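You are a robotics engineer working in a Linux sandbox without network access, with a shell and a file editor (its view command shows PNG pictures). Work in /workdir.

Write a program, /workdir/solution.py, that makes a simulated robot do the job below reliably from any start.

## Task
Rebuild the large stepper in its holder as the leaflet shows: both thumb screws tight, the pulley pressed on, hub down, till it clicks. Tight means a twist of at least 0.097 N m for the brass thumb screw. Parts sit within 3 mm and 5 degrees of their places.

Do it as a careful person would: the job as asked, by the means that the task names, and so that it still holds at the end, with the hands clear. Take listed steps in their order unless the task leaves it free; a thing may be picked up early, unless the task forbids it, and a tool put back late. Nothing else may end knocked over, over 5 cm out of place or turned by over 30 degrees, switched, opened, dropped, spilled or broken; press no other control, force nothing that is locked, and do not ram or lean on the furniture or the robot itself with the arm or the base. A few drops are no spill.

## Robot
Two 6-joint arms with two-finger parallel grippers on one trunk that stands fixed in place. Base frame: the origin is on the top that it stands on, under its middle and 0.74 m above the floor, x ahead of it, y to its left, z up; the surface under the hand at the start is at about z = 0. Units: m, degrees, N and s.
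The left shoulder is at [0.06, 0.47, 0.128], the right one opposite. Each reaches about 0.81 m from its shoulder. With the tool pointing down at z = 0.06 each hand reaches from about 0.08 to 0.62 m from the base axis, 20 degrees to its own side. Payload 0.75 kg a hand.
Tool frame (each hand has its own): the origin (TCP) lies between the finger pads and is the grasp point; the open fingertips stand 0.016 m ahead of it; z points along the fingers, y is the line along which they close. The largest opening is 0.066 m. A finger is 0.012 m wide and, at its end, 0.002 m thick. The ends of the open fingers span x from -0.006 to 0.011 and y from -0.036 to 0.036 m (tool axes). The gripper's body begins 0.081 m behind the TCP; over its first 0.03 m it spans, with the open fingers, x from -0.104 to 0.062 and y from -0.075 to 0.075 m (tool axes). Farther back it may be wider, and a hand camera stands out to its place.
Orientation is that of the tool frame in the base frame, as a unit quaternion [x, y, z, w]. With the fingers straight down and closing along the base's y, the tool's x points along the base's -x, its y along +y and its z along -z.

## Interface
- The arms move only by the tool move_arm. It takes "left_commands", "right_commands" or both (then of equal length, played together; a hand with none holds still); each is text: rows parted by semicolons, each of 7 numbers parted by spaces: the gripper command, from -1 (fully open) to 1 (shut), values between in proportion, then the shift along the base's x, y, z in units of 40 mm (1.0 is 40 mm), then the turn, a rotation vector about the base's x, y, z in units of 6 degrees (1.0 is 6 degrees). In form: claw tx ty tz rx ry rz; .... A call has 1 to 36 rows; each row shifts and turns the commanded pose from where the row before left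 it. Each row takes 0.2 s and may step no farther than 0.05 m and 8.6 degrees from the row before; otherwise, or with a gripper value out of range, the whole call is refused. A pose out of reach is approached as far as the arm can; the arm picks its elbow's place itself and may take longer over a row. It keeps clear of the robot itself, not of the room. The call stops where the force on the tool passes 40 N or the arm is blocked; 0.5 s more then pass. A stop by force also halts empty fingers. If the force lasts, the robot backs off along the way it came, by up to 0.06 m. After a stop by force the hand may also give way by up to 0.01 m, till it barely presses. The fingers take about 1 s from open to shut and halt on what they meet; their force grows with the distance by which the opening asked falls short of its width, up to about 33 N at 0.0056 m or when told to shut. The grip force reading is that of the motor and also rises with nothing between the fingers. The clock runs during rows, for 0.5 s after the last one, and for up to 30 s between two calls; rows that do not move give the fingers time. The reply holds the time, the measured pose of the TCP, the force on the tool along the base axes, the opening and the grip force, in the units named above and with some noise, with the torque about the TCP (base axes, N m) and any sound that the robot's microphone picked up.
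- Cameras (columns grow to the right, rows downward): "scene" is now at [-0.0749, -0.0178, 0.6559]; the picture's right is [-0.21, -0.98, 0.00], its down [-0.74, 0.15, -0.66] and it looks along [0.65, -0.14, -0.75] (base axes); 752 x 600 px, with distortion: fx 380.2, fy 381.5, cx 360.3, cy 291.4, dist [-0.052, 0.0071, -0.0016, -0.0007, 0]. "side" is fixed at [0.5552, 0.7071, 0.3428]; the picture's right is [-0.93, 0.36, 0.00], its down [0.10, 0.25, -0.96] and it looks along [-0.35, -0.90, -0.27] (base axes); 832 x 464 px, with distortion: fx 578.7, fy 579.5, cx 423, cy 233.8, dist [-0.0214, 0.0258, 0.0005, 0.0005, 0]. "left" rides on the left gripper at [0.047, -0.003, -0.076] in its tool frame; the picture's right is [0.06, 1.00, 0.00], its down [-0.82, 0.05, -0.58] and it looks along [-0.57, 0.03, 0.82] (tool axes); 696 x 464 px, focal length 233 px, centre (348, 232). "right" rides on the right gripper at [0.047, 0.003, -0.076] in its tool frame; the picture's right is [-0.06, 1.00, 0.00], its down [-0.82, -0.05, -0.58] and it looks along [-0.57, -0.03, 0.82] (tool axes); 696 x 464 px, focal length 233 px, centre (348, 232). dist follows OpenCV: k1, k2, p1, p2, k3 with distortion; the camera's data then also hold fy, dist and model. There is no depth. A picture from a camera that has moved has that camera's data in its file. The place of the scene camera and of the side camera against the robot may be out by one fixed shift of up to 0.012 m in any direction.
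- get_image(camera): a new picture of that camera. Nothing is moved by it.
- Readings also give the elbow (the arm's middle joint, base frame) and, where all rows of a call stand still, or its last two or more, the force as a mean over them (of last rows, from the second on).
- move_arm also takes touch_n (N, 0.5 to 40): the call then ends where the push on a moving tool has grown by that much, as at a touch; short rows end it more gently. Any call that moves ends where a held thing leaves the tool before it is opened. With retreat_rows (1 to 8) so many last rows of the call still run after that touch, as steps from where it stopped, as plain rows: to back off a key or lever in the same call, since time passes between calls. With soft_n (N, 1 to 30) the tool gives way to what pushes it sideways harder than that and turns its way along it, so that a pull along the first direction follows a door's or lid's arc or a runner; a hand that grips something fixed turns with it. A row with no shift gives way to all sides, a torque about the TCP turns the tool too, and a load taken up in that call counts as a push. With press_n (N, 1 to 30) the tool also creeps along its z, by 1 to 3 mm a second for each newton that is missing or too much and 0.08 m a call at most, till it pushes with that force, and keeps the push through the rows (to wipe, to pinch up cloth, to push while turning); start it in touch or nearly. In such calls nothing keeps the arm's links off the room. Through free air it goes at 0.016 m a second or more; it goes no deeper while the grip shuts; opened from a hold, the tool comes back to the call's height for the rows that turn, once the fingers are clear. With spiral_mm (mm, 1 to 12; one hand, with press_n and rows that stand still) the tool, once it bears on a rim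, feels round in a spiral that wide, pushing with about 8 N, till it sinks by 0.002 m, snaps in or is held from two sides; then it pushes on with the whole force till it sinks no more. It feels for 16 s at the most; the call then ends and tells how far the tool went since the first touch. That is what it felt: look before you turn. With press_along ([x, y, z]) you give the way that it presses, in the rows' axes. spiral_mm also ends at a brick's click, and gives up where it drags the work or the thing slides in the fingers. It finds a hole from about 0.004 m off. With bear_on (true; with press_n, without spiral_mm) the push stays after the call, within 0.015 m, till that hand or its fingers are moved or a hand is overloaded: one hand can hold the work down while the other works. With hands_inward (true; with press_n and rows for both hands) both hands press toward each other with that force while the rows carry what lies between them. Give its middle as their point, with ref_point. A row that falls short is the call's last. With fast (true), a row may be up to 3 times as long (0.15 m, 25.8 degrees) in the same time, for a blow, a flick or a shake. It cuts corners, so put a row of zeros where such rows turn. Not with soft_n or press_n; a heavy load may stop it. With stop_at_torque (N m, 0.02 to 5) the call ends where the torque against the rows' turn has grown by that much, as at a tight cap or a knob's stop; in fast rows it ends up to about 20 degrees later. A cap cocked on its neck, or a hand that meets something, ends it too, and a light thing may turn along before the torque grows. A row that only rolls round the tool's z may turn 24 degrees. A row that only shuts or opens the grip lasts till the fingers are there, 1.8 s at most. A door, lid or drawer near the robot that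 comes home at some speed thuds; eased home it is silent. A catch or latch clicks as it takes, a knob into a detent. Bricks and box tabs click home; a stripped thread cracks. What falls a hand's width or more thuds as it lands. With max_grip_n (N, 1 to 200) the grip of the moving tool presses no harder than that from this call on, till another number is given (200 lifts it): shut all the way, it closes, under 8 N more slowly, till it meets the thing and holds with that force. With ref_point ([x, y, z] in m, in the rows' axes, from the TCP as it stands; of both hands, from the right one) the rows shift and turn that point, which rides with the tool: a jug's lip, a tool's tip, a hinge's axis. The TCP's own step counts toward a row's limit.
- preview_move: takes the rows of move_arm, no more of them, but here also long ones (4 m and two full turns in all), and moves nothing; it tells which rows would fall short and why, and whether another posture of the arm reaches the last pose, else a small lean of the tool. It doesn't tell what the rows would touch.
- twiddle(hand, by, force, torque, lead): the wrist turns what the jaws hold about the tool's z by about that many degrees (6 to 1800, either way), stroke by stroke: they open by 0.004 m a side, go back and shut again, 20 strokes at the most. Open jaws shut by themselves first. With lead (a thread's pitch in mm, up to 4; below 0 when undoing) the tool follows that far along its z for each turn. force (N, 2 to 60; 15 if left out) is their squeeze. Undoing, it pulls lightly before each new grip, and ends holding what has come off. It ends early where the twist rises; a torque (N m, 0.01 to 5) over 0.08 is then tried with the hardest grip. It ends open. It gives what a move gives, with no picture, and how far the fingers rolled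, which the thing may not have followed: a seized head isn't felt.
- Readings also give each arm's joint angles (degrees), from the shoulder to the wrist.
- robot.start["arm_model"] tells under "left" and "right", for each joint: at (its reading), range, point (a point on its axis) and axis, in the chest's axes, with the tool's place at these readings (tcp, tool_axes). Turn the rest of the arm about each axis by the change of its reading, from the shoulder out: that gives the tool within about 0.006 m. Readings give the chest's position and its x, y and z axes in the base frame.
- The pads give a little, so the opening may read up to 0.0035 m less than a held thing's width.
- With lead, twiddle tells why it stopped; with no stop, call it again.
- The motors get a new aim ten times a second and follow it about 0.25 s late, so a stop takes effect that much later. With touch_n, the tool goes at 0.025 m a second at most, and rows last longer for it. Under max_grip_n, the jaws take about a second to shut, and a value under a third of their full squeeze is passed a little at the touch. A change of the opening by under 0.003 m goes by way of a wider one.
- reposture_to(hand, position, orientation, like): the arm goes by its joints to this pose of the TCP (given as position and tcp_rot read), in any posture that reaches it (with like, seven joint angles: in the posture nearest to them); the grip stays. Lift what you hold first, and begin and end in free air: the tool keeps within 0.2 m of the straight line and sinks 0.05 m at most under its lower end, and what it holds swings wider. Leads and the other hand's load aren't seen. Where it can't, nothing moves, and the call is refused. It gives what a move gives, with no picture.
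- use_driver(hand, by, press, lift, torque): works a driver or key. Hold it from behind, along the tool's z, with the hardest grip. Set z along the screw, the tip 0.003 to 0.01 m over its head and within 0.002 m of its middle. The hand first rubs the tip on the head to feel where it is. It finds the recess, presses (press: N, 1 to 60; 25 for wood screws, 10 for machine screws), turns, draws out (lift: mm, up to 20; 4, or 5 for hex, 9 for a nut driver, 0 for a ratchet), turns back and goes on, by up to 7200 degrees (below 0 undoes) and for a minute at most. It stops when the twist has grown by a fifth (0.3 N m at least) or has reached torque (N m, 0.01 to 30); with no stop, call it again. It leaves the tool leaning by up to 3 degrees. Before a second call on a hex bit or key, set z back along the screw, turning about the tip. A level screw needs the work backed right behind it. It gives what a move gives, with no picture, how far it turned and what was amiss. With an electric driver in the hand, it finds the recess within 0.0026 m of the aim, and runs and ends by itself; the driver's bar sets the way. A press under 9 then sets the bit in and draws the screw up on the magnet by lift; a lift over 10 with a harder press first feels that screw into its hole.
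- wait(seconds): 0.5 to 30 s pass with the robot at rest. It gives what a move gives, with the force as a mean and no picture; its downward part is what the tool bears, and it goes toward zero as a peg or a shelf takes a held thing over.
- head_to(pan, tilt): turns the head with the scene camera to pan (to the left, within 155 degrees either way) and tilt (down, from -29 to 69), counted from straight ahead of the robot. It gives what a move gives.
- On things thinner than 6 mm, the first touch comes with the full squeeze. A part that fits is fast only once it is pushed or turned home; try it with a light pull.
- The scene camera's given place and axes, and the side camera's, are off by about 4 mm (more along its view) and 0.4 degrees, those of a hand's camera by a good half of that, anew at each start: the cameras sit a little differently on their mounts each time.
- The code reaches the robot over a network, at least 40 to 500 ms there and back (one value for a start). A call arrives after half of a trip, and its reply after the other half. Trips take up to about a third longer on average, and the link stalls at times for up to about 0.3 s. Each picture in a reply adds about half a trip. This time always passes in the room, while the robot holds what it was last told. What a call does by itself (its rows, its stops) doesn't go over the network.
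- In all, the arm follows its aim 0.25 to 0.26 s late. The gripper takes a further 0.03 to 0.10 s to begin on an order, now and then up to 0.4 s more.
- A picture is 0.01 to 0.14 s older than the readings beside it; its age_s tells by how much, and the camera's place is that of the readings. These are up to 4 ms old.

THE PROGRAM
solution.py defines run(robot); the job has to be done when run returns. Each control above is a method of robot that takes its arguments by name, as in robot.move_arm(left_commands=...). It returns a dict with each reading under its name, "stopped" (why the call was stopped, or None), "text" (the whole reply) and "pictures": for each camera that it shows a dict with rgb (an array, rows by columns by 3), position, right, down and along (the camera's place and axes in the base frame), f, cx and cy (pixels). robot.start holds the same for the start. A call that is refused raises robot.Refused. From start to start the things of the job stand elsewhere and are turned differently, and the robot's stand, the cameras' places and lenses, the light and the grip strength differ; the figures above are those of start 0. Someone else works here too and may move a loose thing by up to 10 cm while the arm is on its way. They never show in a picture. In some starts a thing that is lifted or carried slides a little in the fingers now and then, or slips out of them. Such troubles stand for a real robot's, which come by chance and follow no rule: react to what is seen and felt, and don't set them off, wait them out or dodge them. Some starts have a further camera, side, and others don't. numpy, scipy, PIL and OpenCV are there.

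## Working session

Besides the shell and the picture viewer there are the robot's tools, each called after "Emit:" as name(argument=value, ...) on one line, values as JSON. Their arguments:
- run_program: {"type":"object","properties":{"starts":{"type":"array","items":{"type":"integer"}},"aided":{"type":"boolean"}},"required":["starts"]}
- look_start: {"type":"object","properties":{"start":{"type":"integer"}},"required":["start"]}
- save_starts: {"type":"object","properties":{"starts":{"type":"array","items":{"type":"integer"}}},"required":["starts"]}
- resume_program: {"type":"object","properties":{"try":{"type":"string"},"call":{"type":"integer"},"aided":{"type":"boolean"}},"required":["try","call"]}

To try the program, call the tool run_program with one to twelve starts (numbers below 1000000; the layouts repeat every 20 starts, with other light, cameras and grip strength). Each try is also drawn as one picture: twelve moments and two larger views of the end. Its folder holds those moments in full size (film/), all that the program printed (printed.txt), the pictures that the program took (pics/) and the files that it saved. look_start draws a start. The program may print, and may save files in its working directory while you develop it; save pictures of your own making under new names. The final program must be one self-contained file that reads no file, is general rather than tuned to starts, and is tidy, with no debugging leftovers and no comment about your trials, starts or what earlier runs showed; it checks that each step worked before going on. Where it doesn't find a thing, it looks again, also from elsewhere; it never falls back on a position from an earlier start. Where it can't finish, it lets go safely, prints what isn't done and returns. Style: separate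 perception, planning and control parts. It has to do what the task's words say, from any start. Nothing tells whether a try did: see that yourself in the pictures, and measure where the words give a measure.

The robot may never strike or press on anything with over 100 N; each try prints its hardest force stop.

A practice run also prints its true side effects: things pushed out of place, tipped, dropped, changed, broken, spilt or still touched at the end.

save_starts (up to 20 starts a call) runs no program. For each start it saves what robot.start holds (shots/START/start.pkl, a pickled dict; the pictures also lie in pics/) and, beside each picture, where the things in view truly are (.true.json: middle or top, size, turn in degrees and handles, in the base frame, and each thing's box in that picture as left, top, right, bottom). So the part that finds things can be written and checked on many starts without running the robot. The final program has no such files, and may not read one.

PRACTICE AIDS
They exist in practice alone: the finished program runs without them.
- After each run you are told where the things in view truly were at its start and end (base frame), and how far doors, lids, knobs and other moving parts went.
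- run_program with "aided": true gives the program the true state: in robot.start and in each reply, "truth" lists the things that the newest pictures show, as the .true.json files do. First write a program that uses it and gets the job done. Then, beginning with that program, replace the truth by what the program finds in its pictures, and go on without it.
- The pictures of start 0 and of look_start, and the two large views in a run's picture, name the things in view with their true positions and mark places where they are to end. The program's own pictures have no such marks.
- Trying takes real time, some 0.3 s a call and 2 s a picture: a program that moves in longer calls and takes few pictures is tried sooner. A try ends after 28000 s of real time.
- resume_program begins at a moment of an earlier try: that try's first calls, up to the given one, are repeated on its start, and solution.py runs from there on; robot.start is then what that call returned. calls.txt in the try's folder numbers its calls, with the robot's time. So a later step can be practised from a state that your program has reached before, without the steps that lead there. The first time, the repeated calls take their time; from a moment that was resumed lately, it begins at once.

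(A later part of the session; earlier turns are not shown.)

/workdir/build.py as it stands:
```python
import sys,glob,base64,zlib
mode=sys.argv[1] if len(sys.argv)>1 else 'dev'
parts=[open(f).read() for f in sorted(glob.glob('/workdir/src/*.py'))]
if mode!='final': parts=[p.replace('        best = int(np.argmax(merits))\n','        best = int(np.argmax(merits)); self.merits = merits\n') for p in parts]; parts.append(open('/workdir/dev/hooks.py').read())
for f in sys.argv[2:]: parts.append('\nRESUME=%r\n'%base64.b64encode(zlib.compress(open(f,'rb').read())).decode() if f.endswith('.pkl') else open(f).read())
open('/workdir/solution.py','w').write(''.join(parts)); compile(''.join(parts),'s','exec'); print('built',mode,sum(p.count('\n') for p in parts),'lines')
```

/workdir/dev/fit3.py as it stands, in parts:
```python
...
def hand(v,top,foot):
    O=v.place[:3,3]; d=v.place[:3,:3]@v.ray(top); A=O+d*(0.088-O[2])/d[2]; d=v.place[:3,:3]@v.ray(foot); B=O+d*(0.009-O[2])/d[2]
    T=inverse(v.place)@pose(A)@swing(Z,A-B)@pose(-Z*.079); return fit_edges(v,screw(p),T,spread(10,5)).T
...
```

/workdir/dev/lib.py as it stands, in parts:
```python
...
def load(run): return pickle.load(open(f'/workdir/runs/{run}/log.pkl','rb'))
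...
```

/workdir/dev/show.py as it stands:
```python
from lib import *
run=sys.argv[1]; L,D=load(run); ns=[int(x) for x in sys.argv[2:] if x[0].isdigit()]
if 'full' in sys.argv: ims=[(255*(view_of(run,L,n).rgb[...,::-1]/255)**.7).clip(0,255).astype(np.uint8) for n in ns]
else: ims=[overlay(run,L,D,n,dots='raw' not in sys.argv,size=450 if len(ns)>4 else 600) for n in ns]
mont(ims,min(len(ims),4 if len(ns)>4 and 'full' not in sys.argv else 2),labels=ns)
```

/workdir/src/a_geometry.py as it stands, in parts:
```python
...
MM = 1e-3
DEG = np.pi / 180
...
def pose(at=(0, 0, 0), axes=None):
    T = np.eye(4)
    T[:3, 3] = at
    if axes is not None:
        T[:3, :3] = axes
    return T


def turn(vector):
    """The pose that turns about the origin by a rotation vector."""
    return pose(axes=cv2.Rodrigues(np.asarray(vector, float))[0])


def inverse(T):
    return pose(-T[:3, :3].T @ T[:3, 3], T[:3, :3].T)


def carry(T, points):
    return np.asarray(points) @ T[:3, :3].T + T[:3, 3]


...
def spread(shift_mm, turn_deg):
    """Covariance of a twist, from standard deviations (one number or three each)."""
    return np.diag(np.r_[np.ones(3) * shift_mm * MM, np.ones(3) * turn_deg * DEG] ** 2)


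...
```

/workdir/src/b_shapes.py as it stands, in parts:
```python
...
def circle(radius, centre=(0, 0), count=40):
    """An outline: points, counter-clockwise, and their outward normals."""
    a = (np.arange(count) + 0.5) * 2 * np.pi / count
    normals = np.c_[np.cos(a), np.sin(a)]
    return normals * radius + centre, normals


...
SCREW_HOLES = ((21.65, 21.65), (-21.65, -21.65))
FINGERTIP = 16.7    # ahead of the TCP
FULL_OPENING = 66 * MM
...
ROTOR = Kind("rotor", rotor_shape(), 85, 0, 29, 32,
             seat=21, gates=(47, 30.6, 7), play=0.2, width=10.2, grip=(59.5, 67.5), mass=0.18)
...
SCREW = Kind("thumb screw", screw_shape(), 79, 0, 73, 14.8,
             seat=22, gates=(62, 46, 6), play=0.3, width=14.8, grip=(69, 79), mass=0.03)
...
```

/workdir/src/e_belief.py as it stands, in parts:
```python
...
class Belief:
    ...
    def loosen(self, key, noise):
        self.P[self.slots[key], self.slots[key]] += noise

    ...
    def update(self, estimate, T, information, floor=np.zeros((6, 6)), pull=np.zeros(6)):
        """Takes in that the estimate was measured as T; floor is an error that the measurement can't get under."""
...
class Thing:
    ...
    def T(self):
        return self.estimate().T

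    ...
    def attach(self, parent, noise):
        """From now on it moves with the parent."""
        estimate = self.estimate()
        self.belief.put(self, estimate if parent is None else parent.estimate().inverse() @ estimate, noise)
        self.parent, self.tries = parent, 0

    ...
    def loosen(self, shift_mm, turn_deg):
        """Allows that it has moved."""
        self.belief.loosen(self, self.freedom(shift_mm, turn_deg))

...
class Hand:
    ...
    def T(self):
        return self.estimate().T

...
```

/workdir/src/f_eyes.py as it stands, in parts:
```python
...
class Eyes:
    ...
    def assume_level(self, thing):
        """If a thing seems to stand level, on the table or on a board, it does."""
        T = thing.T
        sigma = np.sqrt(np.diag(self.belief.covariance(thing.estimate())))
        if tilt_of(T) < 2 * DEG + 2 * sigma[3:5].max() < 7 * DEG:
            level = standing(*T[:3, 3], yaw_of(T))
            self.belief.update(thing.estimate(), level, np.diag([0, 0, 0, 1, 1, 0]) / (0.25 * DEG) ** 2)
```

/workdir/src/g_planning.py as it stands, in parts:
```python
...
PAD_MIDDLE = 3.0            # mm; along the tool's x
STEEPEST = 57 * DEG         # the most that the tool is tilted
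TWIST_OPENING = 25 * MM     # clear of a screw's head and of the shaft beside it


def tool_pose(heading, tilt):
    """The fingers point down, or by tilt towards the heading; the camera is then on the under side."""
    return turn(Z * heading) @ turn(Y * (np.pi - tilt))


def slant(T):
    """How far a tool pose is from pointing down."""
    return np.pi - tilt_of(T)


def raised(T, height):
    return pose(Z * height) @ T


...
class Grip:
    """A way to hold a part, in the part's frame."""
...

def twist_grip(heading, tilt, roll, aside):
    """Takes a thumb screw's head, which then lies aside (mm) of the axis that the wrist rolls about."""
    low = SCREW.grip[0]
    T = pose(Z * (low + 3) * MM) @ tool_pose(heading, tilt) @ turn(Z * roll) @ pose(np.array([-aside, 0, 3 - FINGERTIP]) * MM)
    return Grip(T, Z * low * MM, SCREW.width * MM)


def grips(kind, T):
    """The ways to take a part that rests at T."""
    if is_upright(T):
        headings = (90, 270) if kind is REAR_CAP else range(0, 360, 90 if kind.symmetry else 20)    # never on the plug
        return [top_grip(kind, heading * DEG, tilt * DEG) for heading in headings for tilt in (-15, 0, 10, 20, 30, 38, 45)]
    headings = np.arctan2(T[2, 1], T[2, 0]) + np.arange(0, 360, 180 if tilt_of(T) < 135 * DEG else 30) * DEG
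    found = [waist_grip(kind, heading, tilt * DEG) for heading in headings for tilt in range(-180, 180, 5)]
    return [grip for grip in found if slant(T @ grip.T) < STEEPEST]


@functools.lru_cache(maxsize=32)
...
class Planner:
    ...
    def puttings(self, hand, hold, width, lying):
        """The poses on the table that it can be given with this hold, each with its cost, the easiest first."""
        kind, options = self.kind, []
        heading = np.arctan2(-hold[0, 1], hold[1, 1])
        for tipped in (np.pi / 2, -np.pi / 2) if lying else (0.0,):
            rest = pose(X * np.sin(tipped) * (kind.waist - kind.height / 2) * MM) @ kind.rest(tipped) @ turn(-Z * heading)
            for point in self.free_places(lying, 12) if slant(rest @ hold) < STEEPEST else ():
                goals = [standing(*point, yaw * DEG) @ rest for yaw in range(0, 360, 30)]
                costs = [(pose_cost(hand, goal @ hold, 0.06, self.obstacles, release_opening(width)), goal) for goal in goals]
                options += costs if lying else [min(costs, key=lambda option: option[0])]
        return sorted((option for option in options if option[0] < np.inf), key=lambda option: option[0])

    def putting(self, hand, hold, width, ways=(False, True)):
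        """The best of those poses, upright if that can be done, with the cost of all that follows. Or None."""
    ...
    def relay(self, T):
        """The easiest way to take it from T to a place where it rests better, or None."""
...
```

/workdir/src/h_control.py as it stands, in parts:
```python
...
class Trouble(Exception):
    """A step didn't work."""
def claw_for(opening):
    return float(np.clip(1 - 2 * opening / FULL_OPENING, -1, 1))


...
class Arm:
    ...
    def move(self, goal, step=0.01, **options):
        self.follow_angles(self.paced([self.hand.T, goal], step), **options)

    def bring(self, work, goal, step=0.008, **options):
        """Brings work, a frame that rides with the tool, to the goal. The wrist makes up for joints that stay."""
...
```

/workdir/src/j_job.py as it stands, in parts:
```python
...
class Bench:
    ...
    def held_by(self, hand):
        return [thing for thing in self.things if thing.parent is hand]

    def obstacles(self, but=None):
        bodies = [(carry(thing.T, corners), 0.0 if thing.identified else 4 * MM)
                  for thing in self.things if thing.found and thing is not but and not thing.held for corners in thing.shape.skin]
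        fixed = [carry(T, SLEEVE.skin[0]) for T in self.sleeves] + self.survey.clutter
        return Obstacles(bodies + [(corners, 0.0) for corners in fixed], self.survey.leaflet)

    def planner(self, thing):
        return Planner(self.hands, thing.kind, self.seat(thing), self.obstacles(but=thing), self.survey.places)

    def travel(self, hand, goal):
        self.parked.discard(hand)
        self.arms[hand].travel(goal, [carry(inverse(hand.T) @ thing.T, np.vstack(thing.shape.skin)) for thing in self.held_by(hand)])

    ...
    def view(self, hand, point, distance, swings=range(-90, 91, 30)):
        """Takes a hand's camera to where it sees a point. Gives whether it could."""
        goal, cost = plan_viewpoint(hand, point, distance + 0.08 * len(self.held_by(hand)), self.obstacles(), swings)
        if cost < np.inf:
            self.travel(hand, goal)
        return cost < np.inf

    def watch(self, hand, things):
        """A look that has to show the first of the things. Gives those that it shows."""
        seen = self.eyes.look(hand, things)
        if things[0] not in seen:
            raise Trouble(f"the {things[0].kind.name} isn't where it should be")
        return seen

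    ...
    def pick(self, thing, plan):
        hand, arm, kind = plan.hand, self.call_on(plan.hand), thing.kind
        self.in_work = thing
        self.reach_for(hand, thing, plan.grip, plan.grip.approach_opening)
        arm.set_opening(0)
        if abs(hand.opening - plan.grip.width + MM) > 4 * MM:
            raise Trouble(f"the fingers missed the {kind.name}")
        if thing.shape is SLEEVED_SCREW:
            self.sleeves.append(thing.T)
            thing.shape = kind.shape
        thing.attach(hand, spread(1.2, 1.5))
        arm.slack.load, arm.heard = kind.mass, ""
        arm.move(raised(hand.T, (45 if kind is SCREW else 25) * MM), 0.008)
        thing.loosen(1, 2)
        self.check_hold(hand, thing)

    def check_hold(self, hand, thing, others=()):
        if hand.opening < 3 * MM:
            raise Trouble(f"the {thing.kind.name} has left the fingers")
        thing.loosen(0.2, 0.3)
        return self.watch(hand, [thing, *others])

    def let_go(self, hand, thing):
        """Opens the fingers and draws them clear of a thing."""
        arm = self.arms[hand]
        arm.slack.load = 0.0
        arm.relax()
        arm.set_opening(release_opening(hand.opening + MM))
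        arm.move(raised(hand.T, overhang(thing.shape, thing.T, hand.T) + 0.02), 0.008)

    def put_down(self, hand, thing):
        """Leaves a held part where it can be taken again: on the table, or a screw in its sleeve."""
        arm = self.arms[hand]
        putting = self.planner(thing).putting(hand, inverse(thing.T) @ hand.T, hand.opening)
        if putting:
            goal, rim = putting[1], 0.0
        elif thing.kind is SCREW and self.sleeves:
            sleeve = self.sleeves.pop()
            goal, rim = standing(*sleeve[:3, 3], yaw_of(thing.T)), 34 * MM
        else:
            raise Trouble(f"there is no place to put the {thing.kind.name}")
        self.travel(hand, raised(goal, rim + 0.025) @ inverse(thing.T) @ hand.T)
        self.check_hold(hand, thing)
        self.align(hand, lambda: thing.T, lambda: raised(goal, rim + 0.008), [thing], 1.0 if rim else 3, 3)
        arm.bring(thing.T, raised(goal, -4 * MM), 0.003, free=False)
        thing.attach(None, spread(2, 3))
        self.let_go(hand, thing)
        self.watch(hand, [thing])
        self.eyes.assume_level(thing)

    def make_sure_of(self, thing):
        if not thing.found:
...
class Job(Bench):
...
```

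```bash
cd /workdir && for s in 303 307 300 311 317; do echo "== $s"; grep -E "FIRM|twist|TROUBLE|IDENT|PUT|PICK" runs/016_start$s/trace.txt | grep -v Traceback | cut -c1-170 | grep -v "ROLL -" | sed -e 's/ lag \[[^]]*\]//' | awk '!/ROLL/ || NR%1==0' | tail -32 | cut -c1-130; done | head -150
```

```text
== 303
[ 12   27] IDENT rear end cap True True [313. 317.  17.] tilt 1 yaw 112 [0.85 0.67 0.78 0.66]
[ 12   27] PICK rear end cap left at [313. 317.   8.] tilt 0 slant 0/0 cost 0.96 [-32.   1. 129.  -0.  49. 126.]
[ 34   65] IDENT stator True True [141. 110.  21.] tilt 1 yaw 95 [0.82 0.66]
[ 34   65] PICK stator left at [141. 110.   1.] tilt 0 slant 0/0 cost 0.04 [-77.  13. 111.  -1.  56.   8.]
[ 55   95] IDENT rotor True True [380. 167.  36.] tilt 0 yaw -0 [0.74 0.44 0.45]
[ 55   95] PICK rotor left at [380. 167.   7.] tilt 0 slant 10/10 cost 0.07 [-44.  15. 100.   0.  55.  -4.]
[ 93  150] IDENT front end cap True True [ 517. -249.   10.] tilt 2 yaw 48 [0.95 0.72]
[ 93  150] PICK front end cap right at [ 516. -249.    0.] tilt 0 slant 30/30 cost 1.42 [ 20.  23. 104.  32.  28. -51.]
[120  188] IDENT thumb screw True True [ 340. -210.   81.] tilt 0 yaw 0 [0.89]
[120  188] PICK thumb screw right at [ 340. -210.    8.] tilt 0 slant 30/30 cost 0.85 [ 30.  -2. 125.  36.  41. -71.]
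[161  236] IDENT thumb screw True True [ 399. -214.   81.] tilt 0 yaw -0 [0.77 0.24 0.34]
[161  236] PICK thumb screw right at [ 399. -214.    8.] tilt 0 slant 30/30 cost 0.97 [ 29.   3. 119.  28.  34. -48.]
[197  291] ROLL 320 twist 0.084 pos [393.2  35.6 111.5] open 13.8 grip 8.9 F [-0.4  0.6 -3.1]
[206  306] ROLL 320 twist 0.101 pos [392.4  35.  112. ] open 14.1 grip 8.5 F [ 3.8 -7.1 -3. ]
[215  320] ROLL 320 twist 0.120 pos [392.5  35.5 111.4] open 14.1 grip 8.6 F [-1.9  2.6 -5.2]
[228  338] ROLL 320 twist 0.130 pos [393.4  35.4 111.2] open 14.1 grip 8.4 F [ 1.1 -2.3 -4.4]
[237  353] ROLL 320 twist 0.075 pos [394.4  33.5 110.7] open 14.1 grip 8.8 F [ 4.  -7.2 -0.6]
[246  369] ROLL 320 twist 0.081 pos [394.3  35.  110.3] open 14.1 grip 8.3 F [ 3.6 -7.1 -1. ]
[255  384] ROLL 320 twist 0.123 pos [393.4  34.4 109.8] open 14.1 grip 7.6 F [ 0.5 -1.7  0.3]
[266  397] ROLL 20 twist 0.193 pos [394.   36.9 109.2] open 13.4 grip 32.7 F [-3.1  2.7  1.1]
[268  399]    twist 0.163
[269  400] ROLL 20 twist 0.278 pos [395.1  37.  109.5] open 13.4 grip 32.8 F [ 2.2 -2.7  0.8]
[271  402]    twist 0.194
[272  403] FIRM 0.091 free 0.102 height -0.9 tilt 2
    twists += [twist] * (twist > 0)
== 307
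[ 12   28] IDENT rear end cap True True [259. 229.  17.] tilt 1 yaw 133 [0.81 0.62 0.77 0.65]
[ 12   28] PICK rear end cap left at [259. 229.   8.] tilt 0 slant 10/10 cost 1.00 [ -58.    5.  125.   13.   49. -107.]
[ 37   64] IDENT stator True True [453. 206.  27.] tilt 12 yaw 147 [0.71 0.91]
[ 37   64] PICK stator left at [449. 206.   7.] tilt 12 slant 11/20 cost 0.21 [-32.  24.  93.  -6.  51.   5.]
[ 62  100] IDENT rotor True True [254.  82.  29.] tilt 1 yaw -0 [0.72 0.43 0.41]
[ 62  100] PICK rotor left at [254.  83.  -0.] tilt 0 slant 20/20 cost 0.26 [-65.   8. 112.   3.  36.  -5.]
[ 93  141] IDENT front end cap True True [ 201. -139.   11.] tilt 1 yaw 99 [0.9 0.7]
[ 93  141] PICK front end cap left at [ 201. -139.    1.] tilt 0 slant 20/20 cost 0.77 [-77.  47.  57.  -1.  52.   6.]
[127  196] IDENT thumb screw True True [ 381. -210.   81.] tilt 0 yaw -0 [0.88 0.4 ]
[127  196] PICK thumb screw right at [ 381. -210.    8.] tilt 0 slant 38/38 cost 1.46 [ 56.  10. 112. -45.  57. 101.]
[156  238] IDENT thumb screw True True [ 441. -215.   81.] tilt 0 yaw -0 [0.89 0.39 0.44]
[156  238] PICK thumb screw right at [ 441. -215.    8.] tilt 0 slant 38/38 cost 1.18 [ 45.  10. 113. -45.  37.  76.]
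[216  318] ROLL 320 twist 0.091 pos [415.5  75.8 113.3] open 13.9 grip 7.6 F [ 0.9 -2.1 -0.5]
[225  333] ROLL 320 twist 0.110 pos [414.8  75.7 111. ] open 14.0 grip 8.4 F [ 1.6 -2.8  0.2]
[234  349] ROLL 320 twist 0.060 pos [416.   75.  109.4] open 14.0 grip 8.6 F [ 1.6 -3.5  3.8]
[247  367] ROLL 320 twist 0.103 pos [417.3  74.6 110. ] open 14.0 grip 8.6 F [-7.4  5.7 -0.4]
[256  382] ROLL 320 twist 0.091 pos [415.2  75.3 110. ] open 13.9 grip 8.5 F [ 2.7 -4.3  0. ]
[265  398] ROLL 320 twist 0.109 pos [414.8  75.3 107. ] open 14.0 grip 8.0 F [ 3.2 -4.7  5.7]
[274  413] ROLL 320 twist 0.120 pos [414.5  75.7 105.4] open 14.0 grip 8.8 F [-1.7  0.2  2. ]
[287  428] ROLL 20 twist 0.229 pos [416.6  78.1 107.4] open 13.4 grip 28.8 F [ 4.9 -5.1 -0.3]
[289  430]    twist 0.179
[290  432] ROLL 20 twist 0.311 pos [417.1  79.1 107.5] open 13.3 grip 28.8 F [-0.7  1.7 -0.2]
[292  434]    twist 0.222
[293  435] FIRM 0.124 free 0.098 height -0.2 tilt 0
    twists += [twist] * (twist > 0)
== 300
[ 12   26] IDENT rear end cap True True [298. 219.  17.] tilt 0 yaw -18 [0.81 0.61 0.75 0.6 ]
[ 12   26] PICK rear end cap left at [297. 219.   9.] tilt 0 slant 10/10 cost 1.04 [ -51.   12.  114.   11.   61. -132.]
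[ 36   64] IDENT stator True True [419. 253.  28.] tilt 1 yaw 68 [0.8  0.67]
[ 36   64] PICK stator left at [419. 253.   8.] tilt 0 slant 10/10 cost 0.22 [-32.  14. 107.   3.  50. -14.]
[ 44   76] TROUBLE the left arm was stopped: stopped in row 7 (left hand): the held thing left the tool; the commanded pose is now
[ 52   93] IDENT stator True True [417. 253.  28.] tilt 1 yaw 68 [0.78 0.65]
[ 52   93] PICK stator left at [417. 253.   8.] tilt 0 slant 10/10 cost 0.22 [-32.  14. 108.   4.  50. -14.]
[ 80  140] IDENT rotor True True [ 317. -280.   16.] tilt 90 yaw -88 [0.7  0.49 0.41]
[ 80  140] PICK rotor right at [ 316. -251.   15.] tilt 90 slant 35/55 cost 2.19 [ 15.   5. 137.  54.  45.  60.]
[103  177] PUT rotor [203. -28.  28.] tilt 0.1
[103  177] PICK rotor left at [203. -28.  -1.] tilt 0 slant 20/20 cost 0.25 [-75.  23.  90.   3.  49.  -9.]
[133  220] IDENT front end cap True True [308.  47.  10.] tilt 1 yaw 174 [0.88 0.64]
[133  220] PICK front end cap left at [308.  47.  -0.] tilt 0 slant 20/20 cost 0.55 [-55.  26.  97. -18.  46.  51.]
[163  262] IDENT thumb screw True True [ 368. -193.   82.] tilt 0 yaw 0 [0.87 0.41]
[163  262] PICK thumb screw right at [ 368. -193.    9.] tilt 0 slant 30/30 cost 0.62 [ 49.   1. 121. -26.  35.  47.]
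[196  302] IDENT thumb screw True True [ 427. -191.   80.] tilt 0 yaw 0 [0.89 0.34]
[196  302] PICK thumb screw right at [ 427. -191.    7.] tilt 0 slant 38/38 cost 1.26 [ 49.  11. 112. -46.  41.  80.]
[236  359] ROLL 320 twist 0.080 pos [403.   14.6 111.9] open 13.9 grip 9.5 F [  9.7 -14.3   0.4]
[249  375] ROLL 320 twist 0.114 pos [402.3  16.2 110.2] open 14.1 grip 8.4 F [-3.6  3.9 -1. ]
[262  392] ROLL 320 twist 0.132 pos [403.3  14.5 108.7] open 14.1 grip 7.9 F [ 3.5 -5.1  2.9]
[273  408] ROLL 320 twist 0.094 pos [402.9  14.7 108.2] open 14.1 grip 7.7 F [ 5.3 -6.8  6. ]
[286  425] ROLL 320 twist 0.093 pos [403.8  15.4 111.2] open 14.1 grip 8.1 F [ 3.5 -6.5 -1.7]
[295  439] ROLL 320 twist 0.071 pos [401.8  16.2 109.7] open 13.9 grip 8.1 F [ 1.8 -3.3 -3.5]
[304  454] ROLL 320 twist 0.153 pos [402.9  14.7 109.1] open 14.1 grip 7.6 F [  8.8 -12.9   3.8]
[313  465] ROLL 20 twist 0.279 pos [402.3  17.2 106.9] open 13.5 grip 33.4 F [ 5.2 -7.2 -0.5]
[315  467]    twist 0.194
[316  468] ROLL 20 twist 0.204 pos [402.3  18.2 107.4] open 13.7 grip 33.2 F [ 1.5 -3.   0.4]
[318  470]    twist 0.206
[319  471] FIRM 0.100 free 0.105 height -0.8 tilt 4
    twists += [twist] * (twist > 0)
== 311
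[ 12   28] IDENT rotor True True [370.  77.  19.] tilt 74 yaw -88 [0.64 0.43 0.52 0.5 ]
[ 12   28] PICK rotor right at [370. 105.  11.] tilt 74 slant 39/35 cost 1.41 [ 53.  43.  72.  38.  39. -63.]
[ 41   85] PUT rotor [ 311. -173.   38.] tilt 0.1
[ 43   90] IDENT rear end cap True True [184. -51.  10.] tilt 1 yaw 83 [0.88 0.68 0.83 0.67]
[ 43   90] PICK rear end cap right at [183. -51.   1.] tilt 0 slant 10/10 cost 1.05 [  69.   25.   95.   12.   62. -110.]
[ 65  132] IDENT stator True True [178.  46.  20.] tilt 0 yaw 31 [0.81 0.66]
[ 65  132] PICK stator right at [178.  46.   0.] tilt 0 slant 10/10 cost 0.14 [80. 36. 74. -8. 65. 52.]
[ 86  166] PICK rotor right at [ 312. -172.    8.] tilt 0 slant 10/10 cost 0.16 [ 51.   6. 112.  -2.  52.  10.]
[115  211] IDENT front end cap True True [ 201. -225.   18.] tilt 1 yaw 78 [0.87 0.63]
[115  211] PICK front end cap right at [ 201. -225.    8.] tilt 0 slant 10/10 cost 0.43 [ 58.  -6. 138.   6.  38. -25.]
[148  259] IDENT thumb screw True True [ 295. -253.   81.] tilt 0 yaw -0 [0.83]
[148  259] PICK thumb screw right at [ 295. -253.    8.] tilt 0 slant 20/20 cost 0.38 [ 33. -10. 130.  20.  47. -59.]
[189  317] IDENT thumb screw True True [ 355. -251.   81.] tilt 0 yaw -0 [0.87 0.37]
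[189  317] PICK thumb screw right at [ 355. -251.    8.] tilt 0 slant 20/20 cost 0.48 [ 36.  -4. 124.   2.  40.  -6.]
[228  380] ROLL 320 twist 0.122 pos [382.5 -34.9 113.6] open 13.8 grip 8.9 F [-0.6 -1.3 -0.4]
[241  400] ROLL 320 twist 0.088 pos [381.8 -34.9 110.8] open 14.1 grip 8.4 F [ 1.2  2.6 -0.4]
[252  418] ROLL 320 twist 0.068 pos [380.5 -35.9 111.8] open 14.1 grip 7.9 F [ 1.2  1.2 -3.9]
[263  436] ROLL 320 twist 0.109 pos [380.7 -36.5 108.4] open 14.1 grip 8.6 F [ 5.   5.4 -1.1]
[272  453] ROLL 320 twist 0.066 pos [381.8 -37.3 107.8] open 14.1 grip 8.1 F [5.8 6.3 3.3]
[281  470] ROLL 320 twist 0.092 pos [382.3 -34.3 105.9] open 13.8 grip 9.4 F [3.6 4.4 1.8]
[294  490] ROLL 320 twist 0.102 pos [381.4 -36.3 108.6] open 14.1 grip 7.5 F [ 1.   1.3 -0.1]
[303  505] ROLL 20 twist 0.202 pos [378.6 -35.5 104.9] open 13.5 grip 32.2 F [-4.4 -6.   0.5]
[305  507]    twist 0.148
[306  508] ROLL 20 twist 0.111 pos [377.1 -34.5 104.9] open 13.2 grip 32.3 F [-0.7 -3.1  1.8]
[308  510]    twist 0.102
[309  512] ROLL 20 twist 0.299 pos [376.7 -33.6 104.8] open 13.2 grip 31.8 F [2.6 5.9 5.2]
[311  514]    twist 0.209
[312  516] ROLL 20 twist 0.190 pos [376.5 -33.8 105. ] open 13.2 grip 32.6 F [-2.9 -3.5  0.3]
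[314  518]    twist 0.145
[315  520] FIRM 0.117 free 0.092 height -0.6 tilt 2
    twists += [twist] * (twist > 0)
== 317
[ 12   28] IDENT rear end cap True True [173. 252.  11.] tilt 1 yaw 176 [0.9  0.66 0.86 0.68]
[ 12   28] PICK rear end cap left at [173. 253.   2.] tilt 0 slant 10/10 cost 1.30 [-58. -11. 146. -10.  37.  44.]
[ 33   63] IDENT stator True True [416. 291.  29.] tilt 1 yaw 52 [0.82 0.66]
[ 33   63] PICK stator left at [415. 290.   9.] tilt 0 slant 10/10 cost 0.32 [-26.  11. 113.  -3.  46.  14.]
[ 56   97] IDENT rotor True True [304.  65.  30.] tilt 1 yaw -0 [0.69 0.35 0.38]
[ 56   97] PICK rotor left at [304.  66.   1.] tilt 0 slant 20/20 cost 0.25 [-60.  15. 102.  -0.  42.   1.]
[ 85  137] IDENT front end cap True True [226. 111.  10.] tilt 1 yaw 94 [0.89 0.68]
[ 85  137] PICK front end cap left at [226. 111.  -0.] tilt 0 slant 20/20 cost 0.59 [-76.  17. 112.  26.  50. -96.]
[119  195] IDENT thumb screw True True [ 366. -178.   80.] tilt 1 yaw 0 [0.84]
[119  195] PICK thumb screw right at [ 366. -178.    7.] tilt 0 slant 38/38 cost 1.23 [ 57.   6. 118. -45.  47.  92.]
[148  236] IDENT thumb screw True True [ 427. -178.   79.] tilt 1 yaw -0 [0.74 0.38]
[148  236] PICK thumb screw right at [ 427. -178.    6.] tilt 0 slant 45/45 cost 1.66 [ 55.  28.  89. -43.  79. 115.]
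[192  303] ROLL 320 twist 0.039 pos [466.5  30.7 112.7] open 14.1 grip 8.3 F [  9.7 -11.7   1.7]
[201  319] ROLL 320 twist 0.095 pos [464.8  30.5 115.6] open 13.9 grip 7.7 F [  7.9 -10.4   5. ]
[210  334] ROLL 320 twist 0.084 pos [465.1  31.8 111.3] open 13.9 grip 9.7 F [ 2.7 -3.1 -2.4]
[221  352] ROLL 320 twist 0.004 pos [465.1  30.  110.8] open 13.9 grip 9.9 F [ 1.2 -1.5 -3.8]
[230  367] ROLL 320 twist 0.058 pos [464.5  29.9 110.1] open 13.9 grip 8.6 F [-0.3 -1.2 -4. ]
[239  382] ROLL 320 twist 0.064 pos [465.4  30.8 107.9] open 13.9 grip 9.3 F [ 10.1 -12.8   1.5]
[250  399] ROLL 320 twist 0.130 pos [468.8  28.8 109.1] open 12.6 grip 9.6 F [ 1.8 -3.5  0.4]
[263  415] ROLL 20 twist 0.225 pos [464.6  32.1 104.8] open 14.1 grip 25.4 F [-3.7  4.3  0.8]
[265  417]    twist 0.155
[266  419] ROLL 20 twist 0.169 pos [465.5  31.7 104.7] open 14.3 grip 25.0 F [-2.8  3.6  0.5]
[268  420]    twist 0.152
[269  423] FIRM 0.087 free 0.068 height -1.0 tilt 10
    twists += [twist] * (twist > 0)
```

```bash
cd /workdir && grep -v "  miss" runs/016_start314/trace.txt | tail -60 | cut -c1-190
```

```text
[ 76  119]    r rotor         sup 0.78 vis 106 sur 4.3 ok  d[  0.1  -3.4 -22.4  -0.5  -0.5   0.1]
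[ 76  119] == set_in ['rotor']
[ 77  122] STOP stopped in row 9 (right hand): the held thing left the tool; the commanded pose is now the measured one
[ 77  122] TROUBLE the right arm was stopped: stopped in row 9 (right hand): the held thing left the tool; the commanded pose is now the measured one
[ 77  122] == recover []
[ 77  122] == doubt ['rotor']
[ 79  125]  move r pos [364.5 -62.9 263.9] lag [ 0.24  0.53 -2.4  -0.28  0.71  0.62] F [-4.7 -6.6 -4. ] open 14.1
[ 80  129]  move r pos [ 331.8 -303.   253.3] lag [ 0.53 -1.3   0.35 -0.22 -0.51  1.3 ] F [5.4 3.5 2.3] open 14.1
[ 81  129] SURVEY front end cap [132.  15.  14.] tilt 1 yaw 177 score 0.90 guises 0
[ 81  129] SURVEY pulley [ 262. -215.   14.] tilt 0 yaw -0 score 0.85 guises 0
[ 81  129] SURVEY thumb screw [ 298. -182.   77.] tilt 0 yaw -0 score 0.77 guises 0
[ 81  129] SURVEY thumb screw [ 357. -177.   77.] tilt 0 yaw -0 score 0.77 guises 1
[ 81  129] SURVEY rotor [438. -53.  20.] tilt 89 yaw 82 score 0.53 guises 3
[ 81  129] HEAD 0 leaflet (array([0.47, 0.05]), 1, np.float64(0.43)) places 141 clutter 3
[ 81  129] == install ['rotor']
[ 81  129] == check_motor []
[ 82  135]  move r pos [298.3  27.6 178.1] lag [ 0.24 -0.8  -0.76 -0.48 -0.24  0.24] F [-2.  -7.9 -1.5] open 14.1
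[ 83  135]    r holder        sup 0.83 vis 109 sur 0.8 ok  d[ 0.5  0.8 -0.3 -0.   0.  -0.1]
[ 83  135]    r rear end cap  sup 0.84 vis  72 sur 0.5 ok  d[ 0.  -0.1  0.  -0.  -0.   0. ] seat[-0.1 -0.3  0.1 -0.   0.   0.4]
[ 83  135]    r stator        sup 0.90 vis 162 sur 0.5 ok  d[0.1 0.  0.  0.1 0.  0.1] seat[ 0.1 -0.   0.   0.   0.  -0.1]
[ 83  135] == inspect ['rotor']
[ 84  138]  move r pos [430.4 -63.1 143.6] lag [-0.16 -0.69 -0.26 -0.   -0.15  0.11] F [0.  0.2 1.6] open 14.1
[ 85  138] IDENT rotor False False [438. -53.  20.] tilt 89 yaw 82 [0.38 0.44 0.38 0.34]
[ 86  143]  move r pos [441.3 -65.6 143. ] lag [-0.24 -0.65 -0.36  0.32 -0.09  0.02] F [-3.9 -2.9 -0.4] open 14.1
[ 87  143]    r rotor         sup 0.71 vis 127 sur 5.5 ok  d[  7.  -22.2   2.6  -1.5  -0.4  -0.7]
[ 87  143] IDENT rotor True True [457. -55.  12.] tilt 89 yaw 83 [0.59 0.43 0.35 0.39]
[ 87  143] == shift ['rotor']
[ 87  143] TROUBLE no hand can take the rotor
[ 87  143] == recover []
[ 88  147]  move r pos [440.9 -66.7 180.5] lag [ 0.16 -0.87 -0.75  0.09 -0.09  0.36] F [-8.8 -7.  -3.8] open 14.1
[ 89  151]  move r pos [ 329.3 -301.2  251.3] lag [-0.22 -0.93 -0.48 -0.14  0.45  0.35] F [5.3 4.7 2.3] open 14.1
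[ 90  151] SURVEY front end cap [134.  14.  14.] tilt 1 yaw 177 score 0.90 guises 0
[ 90  151] SURVEY pulley [ 267. -217.   14.] tilt 0 yaw 0 score 0.85 guises 0
[ 90  151] SURVEY thumb screw [ 363. -178.   77.] tilt 0 yaw -0 score 0.76 guises 1
[ 90  151] SURVEY thumb screw [ 303. -183.   77.] tilt 0 yaw 0 score 0.76 guises 0
[ 90  151] HEAD 0 leaflet (array([0.47, 0.05]), 1, np.float64(0.43)) places 137 clutter 3
[ 90  151] == install ['rotor']
[ 90  151] == shift ['rotor']
[ 90  151] TROUBLE no hand can take the rotor
[ 90  151] == recover []
[ 91  151] SURVEY front end cap [134.  14.  14.] tilt 1 yaw 177 score 0.90 guises 0
[ 91  151] SURVEY pulley [ 267. -217.   14.] tilt 0 yaw -0 score 0.85 guises 1
[ 91  151] SURVEY thumb screw [ 303. -184.   77.] tilt 0 yaw -0 score 0.77 guises 0
[ 91  151] SURVEY thumb screw [ 363. -178.   77.] tilt 0 yaw -0 score 0.77 guises 1
[ 91  151] HEAD 0 leaflet (array([0.47, 0.05]), 1, np.float64(0.43)) places 137 clutter 3
[ 91  151] == install ['rotor']
[ 91  151] == shift ['rotor']
[ 91  151] TROUBLE no hand can take the rotor
[ 91  151] == recover []
[ 92  151] SURVEY front end cap [134.  14.  14.] tilt 1 yaw 177 score 0.90 guises 0
[ 92  151] SURVEY pulley [ 267. -217.   14.] tilt 0 yaw 0 score 0.85 guises 0
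[ 92  151] SURVEY thumb screw [ 303. -184.   77.] tilt 0 yaw 0 score 0.76 guises 0
[ 92  151] SURVEY thumb screw [ 363. -178.   77.] tilt 0 yaw -0 score 0.75 guises 1
[ 92  151] HEAD 0 leaflet (array([0.47, 0.05]), 1, np.float64(0.43)) places 138 clutter 3
[ 92  151] == install ['rotor']
[ 92  151] == shift ['rotor']
[ 92  151] TROUBLE no hand can take the rotor
[ 92  151] == wind_up []
[ 92  151] left offsets [-0.23 -0.06  0.05  1.52  1.34 -1.6 ] slack [ 0.04 -0.08  0.   -0.13 -0.36 -0.35  0.23  0.66  0.44  0.09  0.08  0.28  0.    1.98  1.44  1.69  1.87  0.  ]
[ 92  151] right offsets [ 0.62  0.36 -0.36 -0.96  0.48  2.33] slack [ 0.06  0.22 -0.16  0.02  0.14  0.14  0.22  0.64  0.4   0.09  0.07  0.24  0.    2.07  1.4   2.05  1.26  0.  ]
```

```bash
cd /workdir && grep -v "  miss" runs/016_start314/trace.txt | grep -E "^\[ (6[0-9]|7[0-7]) " | cut -c1-190; grep -v "  miss" runs/016_start300/trace.txt | grep -E "^\[ (4[0-9]|5[0-3]) " | cut -c1-190; cd dev; python show.py 016_start314 73 76 85 87
```

```text
[ 60  101]  move r pos [334.9  12.  151.3] lag [-0.22 -0.03 -1.82  0.37  0.38 -0.21] F [-5.4 -7.  -1.9] open 65.9
[ 61  101]    r holder        sup 0.84 vis 114 sur 1.3 ok  d[-2.8 -0.4  1.7  0.1  0.4  0.3]
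[ 61  101]    r rear end cap  sup 0.77 vis  26 sur 0.7 ok  d[-0.   0.2 -0.   0.  -0.   0.2] seat[-0.2 -0.1  0.   0.   0.   0.5]
[ 61  101]    r stator        sup 0.87 vis 162 sur 1.2 ok  d[ 0.  -0.3 -0.1  0.2 -0.  -0.2] seat[-0.  -0.3 -0.1  0.2 -0.  -0.3]
[ 62  105]  move r pos [322.7  23.9 132.3] lag [ 0.25 -0.25 -0.56 -0.13  0.1   0.4 ] F [0.5 0.9 3.2] open 65.9
[ 63  105]    r holder        sup 0.82 vis 122 sur 1.1 ok  d[ 0.3 -0.   0.7 -0.1 -0.3  0.1]
[ 63  105]    r rear end cap  sup 0.82 vis  53 sur 1.0 ok  d[ 0.1  0.2  0.  -0.1  0.  -0. ] seat[-0.  -0.   0.1 -0.1  0.1  0.4]
[ 63  105]    r stator        sup 0.88 vis 168 sur 1.3 ok  d[-0.  -0.  -0.4 -0.1  0.1  0.1] seat[-0.  -0.1 -0.4 -0.1  0.1 -0.2]
[ 63  105] == inspect ['rotor']
[ 64  108]  move r pos [385.2 -63.6 145.2] lag [ 0.   -0.68 -0.57 -0.05 -0.38 -0.  ] F [-5.4 -6.6 -2.5] open 65.9
[ 65  108]    r rotor         sup 0.73 vis  87 sur 4.0 ok  d[-14.9   3.2   5.1   0.6  -0.5   0. ]
[ 65  108] IDENT rotor True True [367. -61.  39.] tilt 1 yaw -0 [0.67 0.37 0.34]
[ 65  108] PICK rotor right at [367. -61.  10.] tilt 0 slant 20/20 cost 0.36 [ 52.  21.  91.   4.  47. -12.]
[ 66  111]  move r pos [363.4 -62.7 132.6] lag [ 0.15 -0.3  -0.34  0.04 -0.14 -0.26] F [ 0.3 -0.6  1.5] open 30.1
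[ 67  111]    r rotor         sup 0.76 vis 101 sur 1.1 ok  d[-0.6  0.4 -0.7 -0.2 -0.1 -0. ]
[ 68  112]  move r pos [365.4 -64.1 117.6] lag [ 0.1  -0.19 -0.51  0.08 -0.06  0.23] F [0.7 0.  2.6] open 30.1
[ 69  112]    r rotor         sup 0.78 vis 109 sur 0.6 ok  d[-0.1  0.1 -0.1  0.1 -0.1  0. ]
[ 70  114]  move r pos [366.4 -63.4  87. ] lag [ 0.09 -0.44 -0.14  0.51 -0.22 -0.47] F [0.5 0.4 2.2] open 30.1
[ 71  114]    r rotor         sup 0.76 vis 131 sur 0.4 ok  d[ 0.2  0.1  0.1 -0.  -0.   0. ]
[ 72  116]  move r pos [364.9 -62.4  86.7] lag [ 0.04 -1.76 -0.29 -0.11 -0.07  0.2 ] F [ 4.7  7.4 -0.8] open 30.1
[ 73  116]    r rotor         sup 0.74 vis 131 sur 0.6 ok  d[-0.3 -0.   0.  -0.  -0.  -0. ]
[ 75  119]  move r pos [364.6 -63.7 110.7] lag [-0.03 -1.77 -1.6  -0.03  0.29  0.36] F [-0.7 -1.1 -0.5] open 5.4
[ 76  119]    r rotor         sup 0.78 vis 106 sur 4.3 ok  d[  0.1  -3.4 -22.4  -0.5  -0.5   0.1]
[ 76  119] == set_in ['rotor']
[ 77  122] STOP stopped in row 9 (right hand): the held thing left the tool; the commanded pose is now the measured one
[ 77  122] TROUBLE the right arm was stopped: stopped in row 9 (right hand): the held thing left the tool; the commanded pose is now the measured one
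[ 77  122] == recover []
[ 77  122] == doubt ['rotor']
[ 40   70]    l stator        sup 0.88 vis 181 sur 0.6 ok  d[ 0.  -0.2 -0.1 -0.1  0.  -0. ]
[ 41   72]  move l pos [418.2 253.1  49. ] lag [ 0.01 -0.36  0.    0.06 -0.31 -0.  ] F [ 1.1 -1.1  2.3] open 65.9
[ 42   72]    l stator        sup 0.86 vis 195 sur 1.3 ok  d[-0.1 -0.2  0.2 -0.3 -0.  -0.1]
[ 44   76] STOP stopped in row 7 (left hand): the held thing left the tool; the commanded pose is now the measured one
[ 44   76] TROUBLE the left arm was stopped: stopped in row 7 (left hand): the held thing left the tool; the commanded pose is now the measured one
[ 44   76] == recover []
[ 44   76] == doubt ['stator']
[ 46   80]  move l pos [417.9 253.2 115.4] lag [ 0.08 -2.27 -0.76 -0.31 -0.67  0.96] F [-1.2  0.5 -3.1] open 14.1
[ 47   83]  move l pos [329.  300.6 249.7] lag [-0.15 -1.12 -1.24 -0.22  0.26  1.04] F [ 0.7  0.  -2.8] open 14.1
[ 48   83] SURVEY stator [420. 255.  24.] tilt 0 yaw 67 score 0.92 guises 0
[ 48   83] SURVEY front end cap [302.  43.  14.] tilt 1 yaw 174 score 0.88 guises 0
[ 48   83] SURVEY pulley [272. -24.  14.] tilt 0 yaw 0 score 0.88 guises 2
[ 48   83] SURVEY thumb screw [ 369. -199.   77.] tilt 0 yaw 0 score 0.78 guises 1
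[ 48   83] SURVEY thumb screw [ 429. -196.   77.] tilt 0 yaw 0 score 0.72 guises 1
[ 48   83] HEAD 0 leaflet (array([0.54, 0.05]), 0, np.float64(0.43)) places 152 clutter 3
[ 48   83] == install ['stator']
[ 48   83] == check_motor []
[ 49   88]  move l pos [416.3  77.1 157.3] lag [-0.41 -0.76 -0.78 -0.33 -0.79  0.54] F [-6.2  6.9 -2. ] open 14.1
[ 50   88]    l holder        sup 0.85 vis 187 sur 0.8 ok  d[-0.4  0.5 -0.5  0.   0.  -0.1]
[ 50   88]    l rear end cap  sup 0.87 vis 193 sur 1.3 ok  d[-0.   0.   0.3  0.2  0.1 -0. ] seat[-0.3 -0.2  0.4  0.2  0.1  0.1]
[ 50   88] == inspect ['stator']
[ 51   93]  move l pos [438.4 243.  111.2] lag [ 0.34 -0.57  0.22 -0.07 -0.12 -0.02] F [ 0.7 -0.4  1.8] open 14.1
[ 52   93]    l stator        sup 0.78 vis 155 sur 1.0 ok  d[-2.1  2.3  4.3 -0.3 -1.2  0.5]
[ 52   93] IDENT stator True True [417. 253.  28.] tilt 1 yaw 68 [0.78 0.65]
[ 52   93] PICK stator left at [417. 253.   8.] tilt 0 slant 10/10 cost 0.22 [-32.  14. 108.   4.  50. -14.]
[ 53   96]  move l pos [417.9 252.9  85.3] lag [-0.4  -0.55  0.12  0.36 -0.14 -0.88] F [ 2.2 -0.5  2.2] open 65.9
```

```bash
cd /workdir && cat > dev/ed.py <<'E'
def sub(path, old, new, count=1):
    path = '/workdir/' + path
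    s = open(path).read()
    assert s.count(old) >= 1, ('missing', old[:70])
    assert count != 1 or s.count(old) == 1, ('many', old[:70])
    open(path, 'w').write(s.replace(old, new))
E
cd dev && python - <<'E'
from ed import sub
J='src/j_job.py'; G='src/g_planning.py'
sub(J,"""            twists += [twist] * (twist > 0)
""","""            if twist > 0:
                twists.append(twist)
""")
sub(J,"""        thing.attach(hand, spread(1.2, 1.5))
        arm.slack.load, arm.heard = kind.mass, ""
        arm.move(raised(hand.T, (45 if kind is SCREW else 25) * MM), 0.008)
        thing.loosen(1, 2)
        self.check_hold(hand, thing)
""","""        rest, touch = thing.T, carry(inverse(hand.T) @ thing.T, plan.grip.touch)
        thing.attach(hand, spread(1.2, 1.5))
        arm.slack.load, arm.heard = kind.mass, ""
        arm.move(raised(hand.T, (45 if kind is SCREW else 25) * MM), 0.008)
        thing.loosen(1, 2)
        self.check_hold(hand, thing)
        if kind is not SCREW and carry(hand.T, touch)[2] - carry(thing.T, plan.grip.touch)[2] > 5 * MM:
            self.set_down(hand, thing, rest)
            raise Trouble(f"the {kind.name} has slid in the fingers")
""")
sub(J,"""    def put_down(self, hand, thing):
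        \"\"\"Leaves a held part where it can be taken again: on the table, or a screw in its sleeve.\"\"\"
        arm = self.arms[hand]
""","""    def set_down(self, hand, thing, goal):
        self.arms[hand].bring(thing.T, raised(goal, -4 * MM), 0.003, free=False)
        thing.attach(None, spread(2, 3))
        self.let_go(hand, thing)
        self.watch(hand, [thing])
        self.eyes.assume_level(thing)

    def put_down(self, hand, thing):
        \"\"\"Leaves a held part where it can be taken again: on the table, or a screw in its sleeve.\"\"\"
""")
sub(J,"""        arm.bring(thing.T, raised(goal, -4 * MM), 0.003, free=False)
        thing.attach(None, spread(2, 3))
        self.let_go(hand, thing)
        self.watch(hand, [thing])
        self.eyes.assume_level(thing)

    def make_sure_of""","""        self.set_down(hand, thing, goal)

    def make_sure_of""")
sub(J,"""        if cost < np.inf:
            self.travel(hand, goal)
        return cost < np.inf
""","""        if cost == np.inf:
            return False
        if not self.held_by(hand):
            self.arms[hand].claw = claw_for(FULL_OPENING)
        self.travel(hand, goal)
        return True
""")
sub(J,"for T in self.sleeves] + self.survey.clutter","for T in self.sleeves] + self.survey.clutter + [TRUNK]")
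sub(G,"""TWIST_OPENING = 25 * MM     # clear of a screw's head and of the shaft beside it
""","""TWIST_OPENING = 25 * MM     # clear of a screw's head and of the shaft beside it
TRUNK = np.c_[circle(0.045, count=8)[0], np.full(8, 0.6)]
""")
sub(G,"""def twist_grip(""","""def end_grip(heading, side):
    \"\"\"Takes a lying rotor by its bearings' outer faces, which stay free when it has rolled against something.\"\"\"
    middle, pad = Z * ROTOR_LENGTH / 2 * MM, np.array([PAD_MIDDLE, 0, FINGERTIP + 7])
    return Grip(pose(middle) @ tool_pose(heading, np.pi / 2) @ turn(Z * side * np.pi / 2) @ pose(-pad * MM), middle, ROTOR_LENGTH * MM)


def twist_grip(""")
sub(G,"""for heading in headings for tilt in range(-180, 180, 5)]
""","""for heading in headings for tilt in range(-180, 180, 5)]
    if kind is ROTOR:
        found += [end_grip(heading * DEG, side) for heading in range(0, 360, 10) for side in (1, -1)]
""")
sub(G,"""        heading = np.arctan2(-hold[0, 1], hold[1, 1])
""","""        by_ends = abs(hold[2, 1]) > 0.7
        heading = np.arctan2(hold[1, 2], hold[0, 2]) if by_ends else np.arctan2(-hold[0, 1], hold[1, 1])
""")
sub('src/b_shapes.py',"FINGERTIP = 16.7 ","ROTOR_LENGTH = 56.5     # over both bearings\nFINGERTIP = 16.7 ")
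E
cat > x.py <<'E'
from lib import *
import io
class U(pickle.Unpickler):
    def persistent_load(s,k): return None if k in('REC','START') else globals()[k]
v=U(open('/workdir/runs/016_start314/check090.pkl','rb')).load()
job=Job.__new__(Job); vars(job).update(v); th=job.rotor
print(th.T.round(3)); P=job.planner(th); t0=time.time(); p=P.relay(th.T); print(time.time()-t0, p and (p.hand.name,p.cost,p.grip.width,slant(th.T@p.grip.T)/DEG))
c,g=P.putting(p.hand,p.grip.T,p.grip.width); print(c,g.round(3),slant(g@p.grip.T)/DEG)
E
python x.py; cd .. && python build.py dev
```

```text
[[ 0.   -0.99  0.12  0.45]
 [ 0.01  0.12  0.99 -0.08]
 [-1.    0.    0.01  0.01]
 [ 0.    0.    0.    1.  ]]
2.4854161739349365 ('right', np.float64(8.741384925306566), 0.0565, np.float64(19.976039149836456))
8.548453433746404 [[-0.17 -0.47 -0.87  0.35]
 [-0.3  -0.81  0.5  -0.12]
 [-0.94  0.34  0.    0.03]
 [ 0.    0.    0.    1.  ]] 0.0
built dev 2334 lines
```

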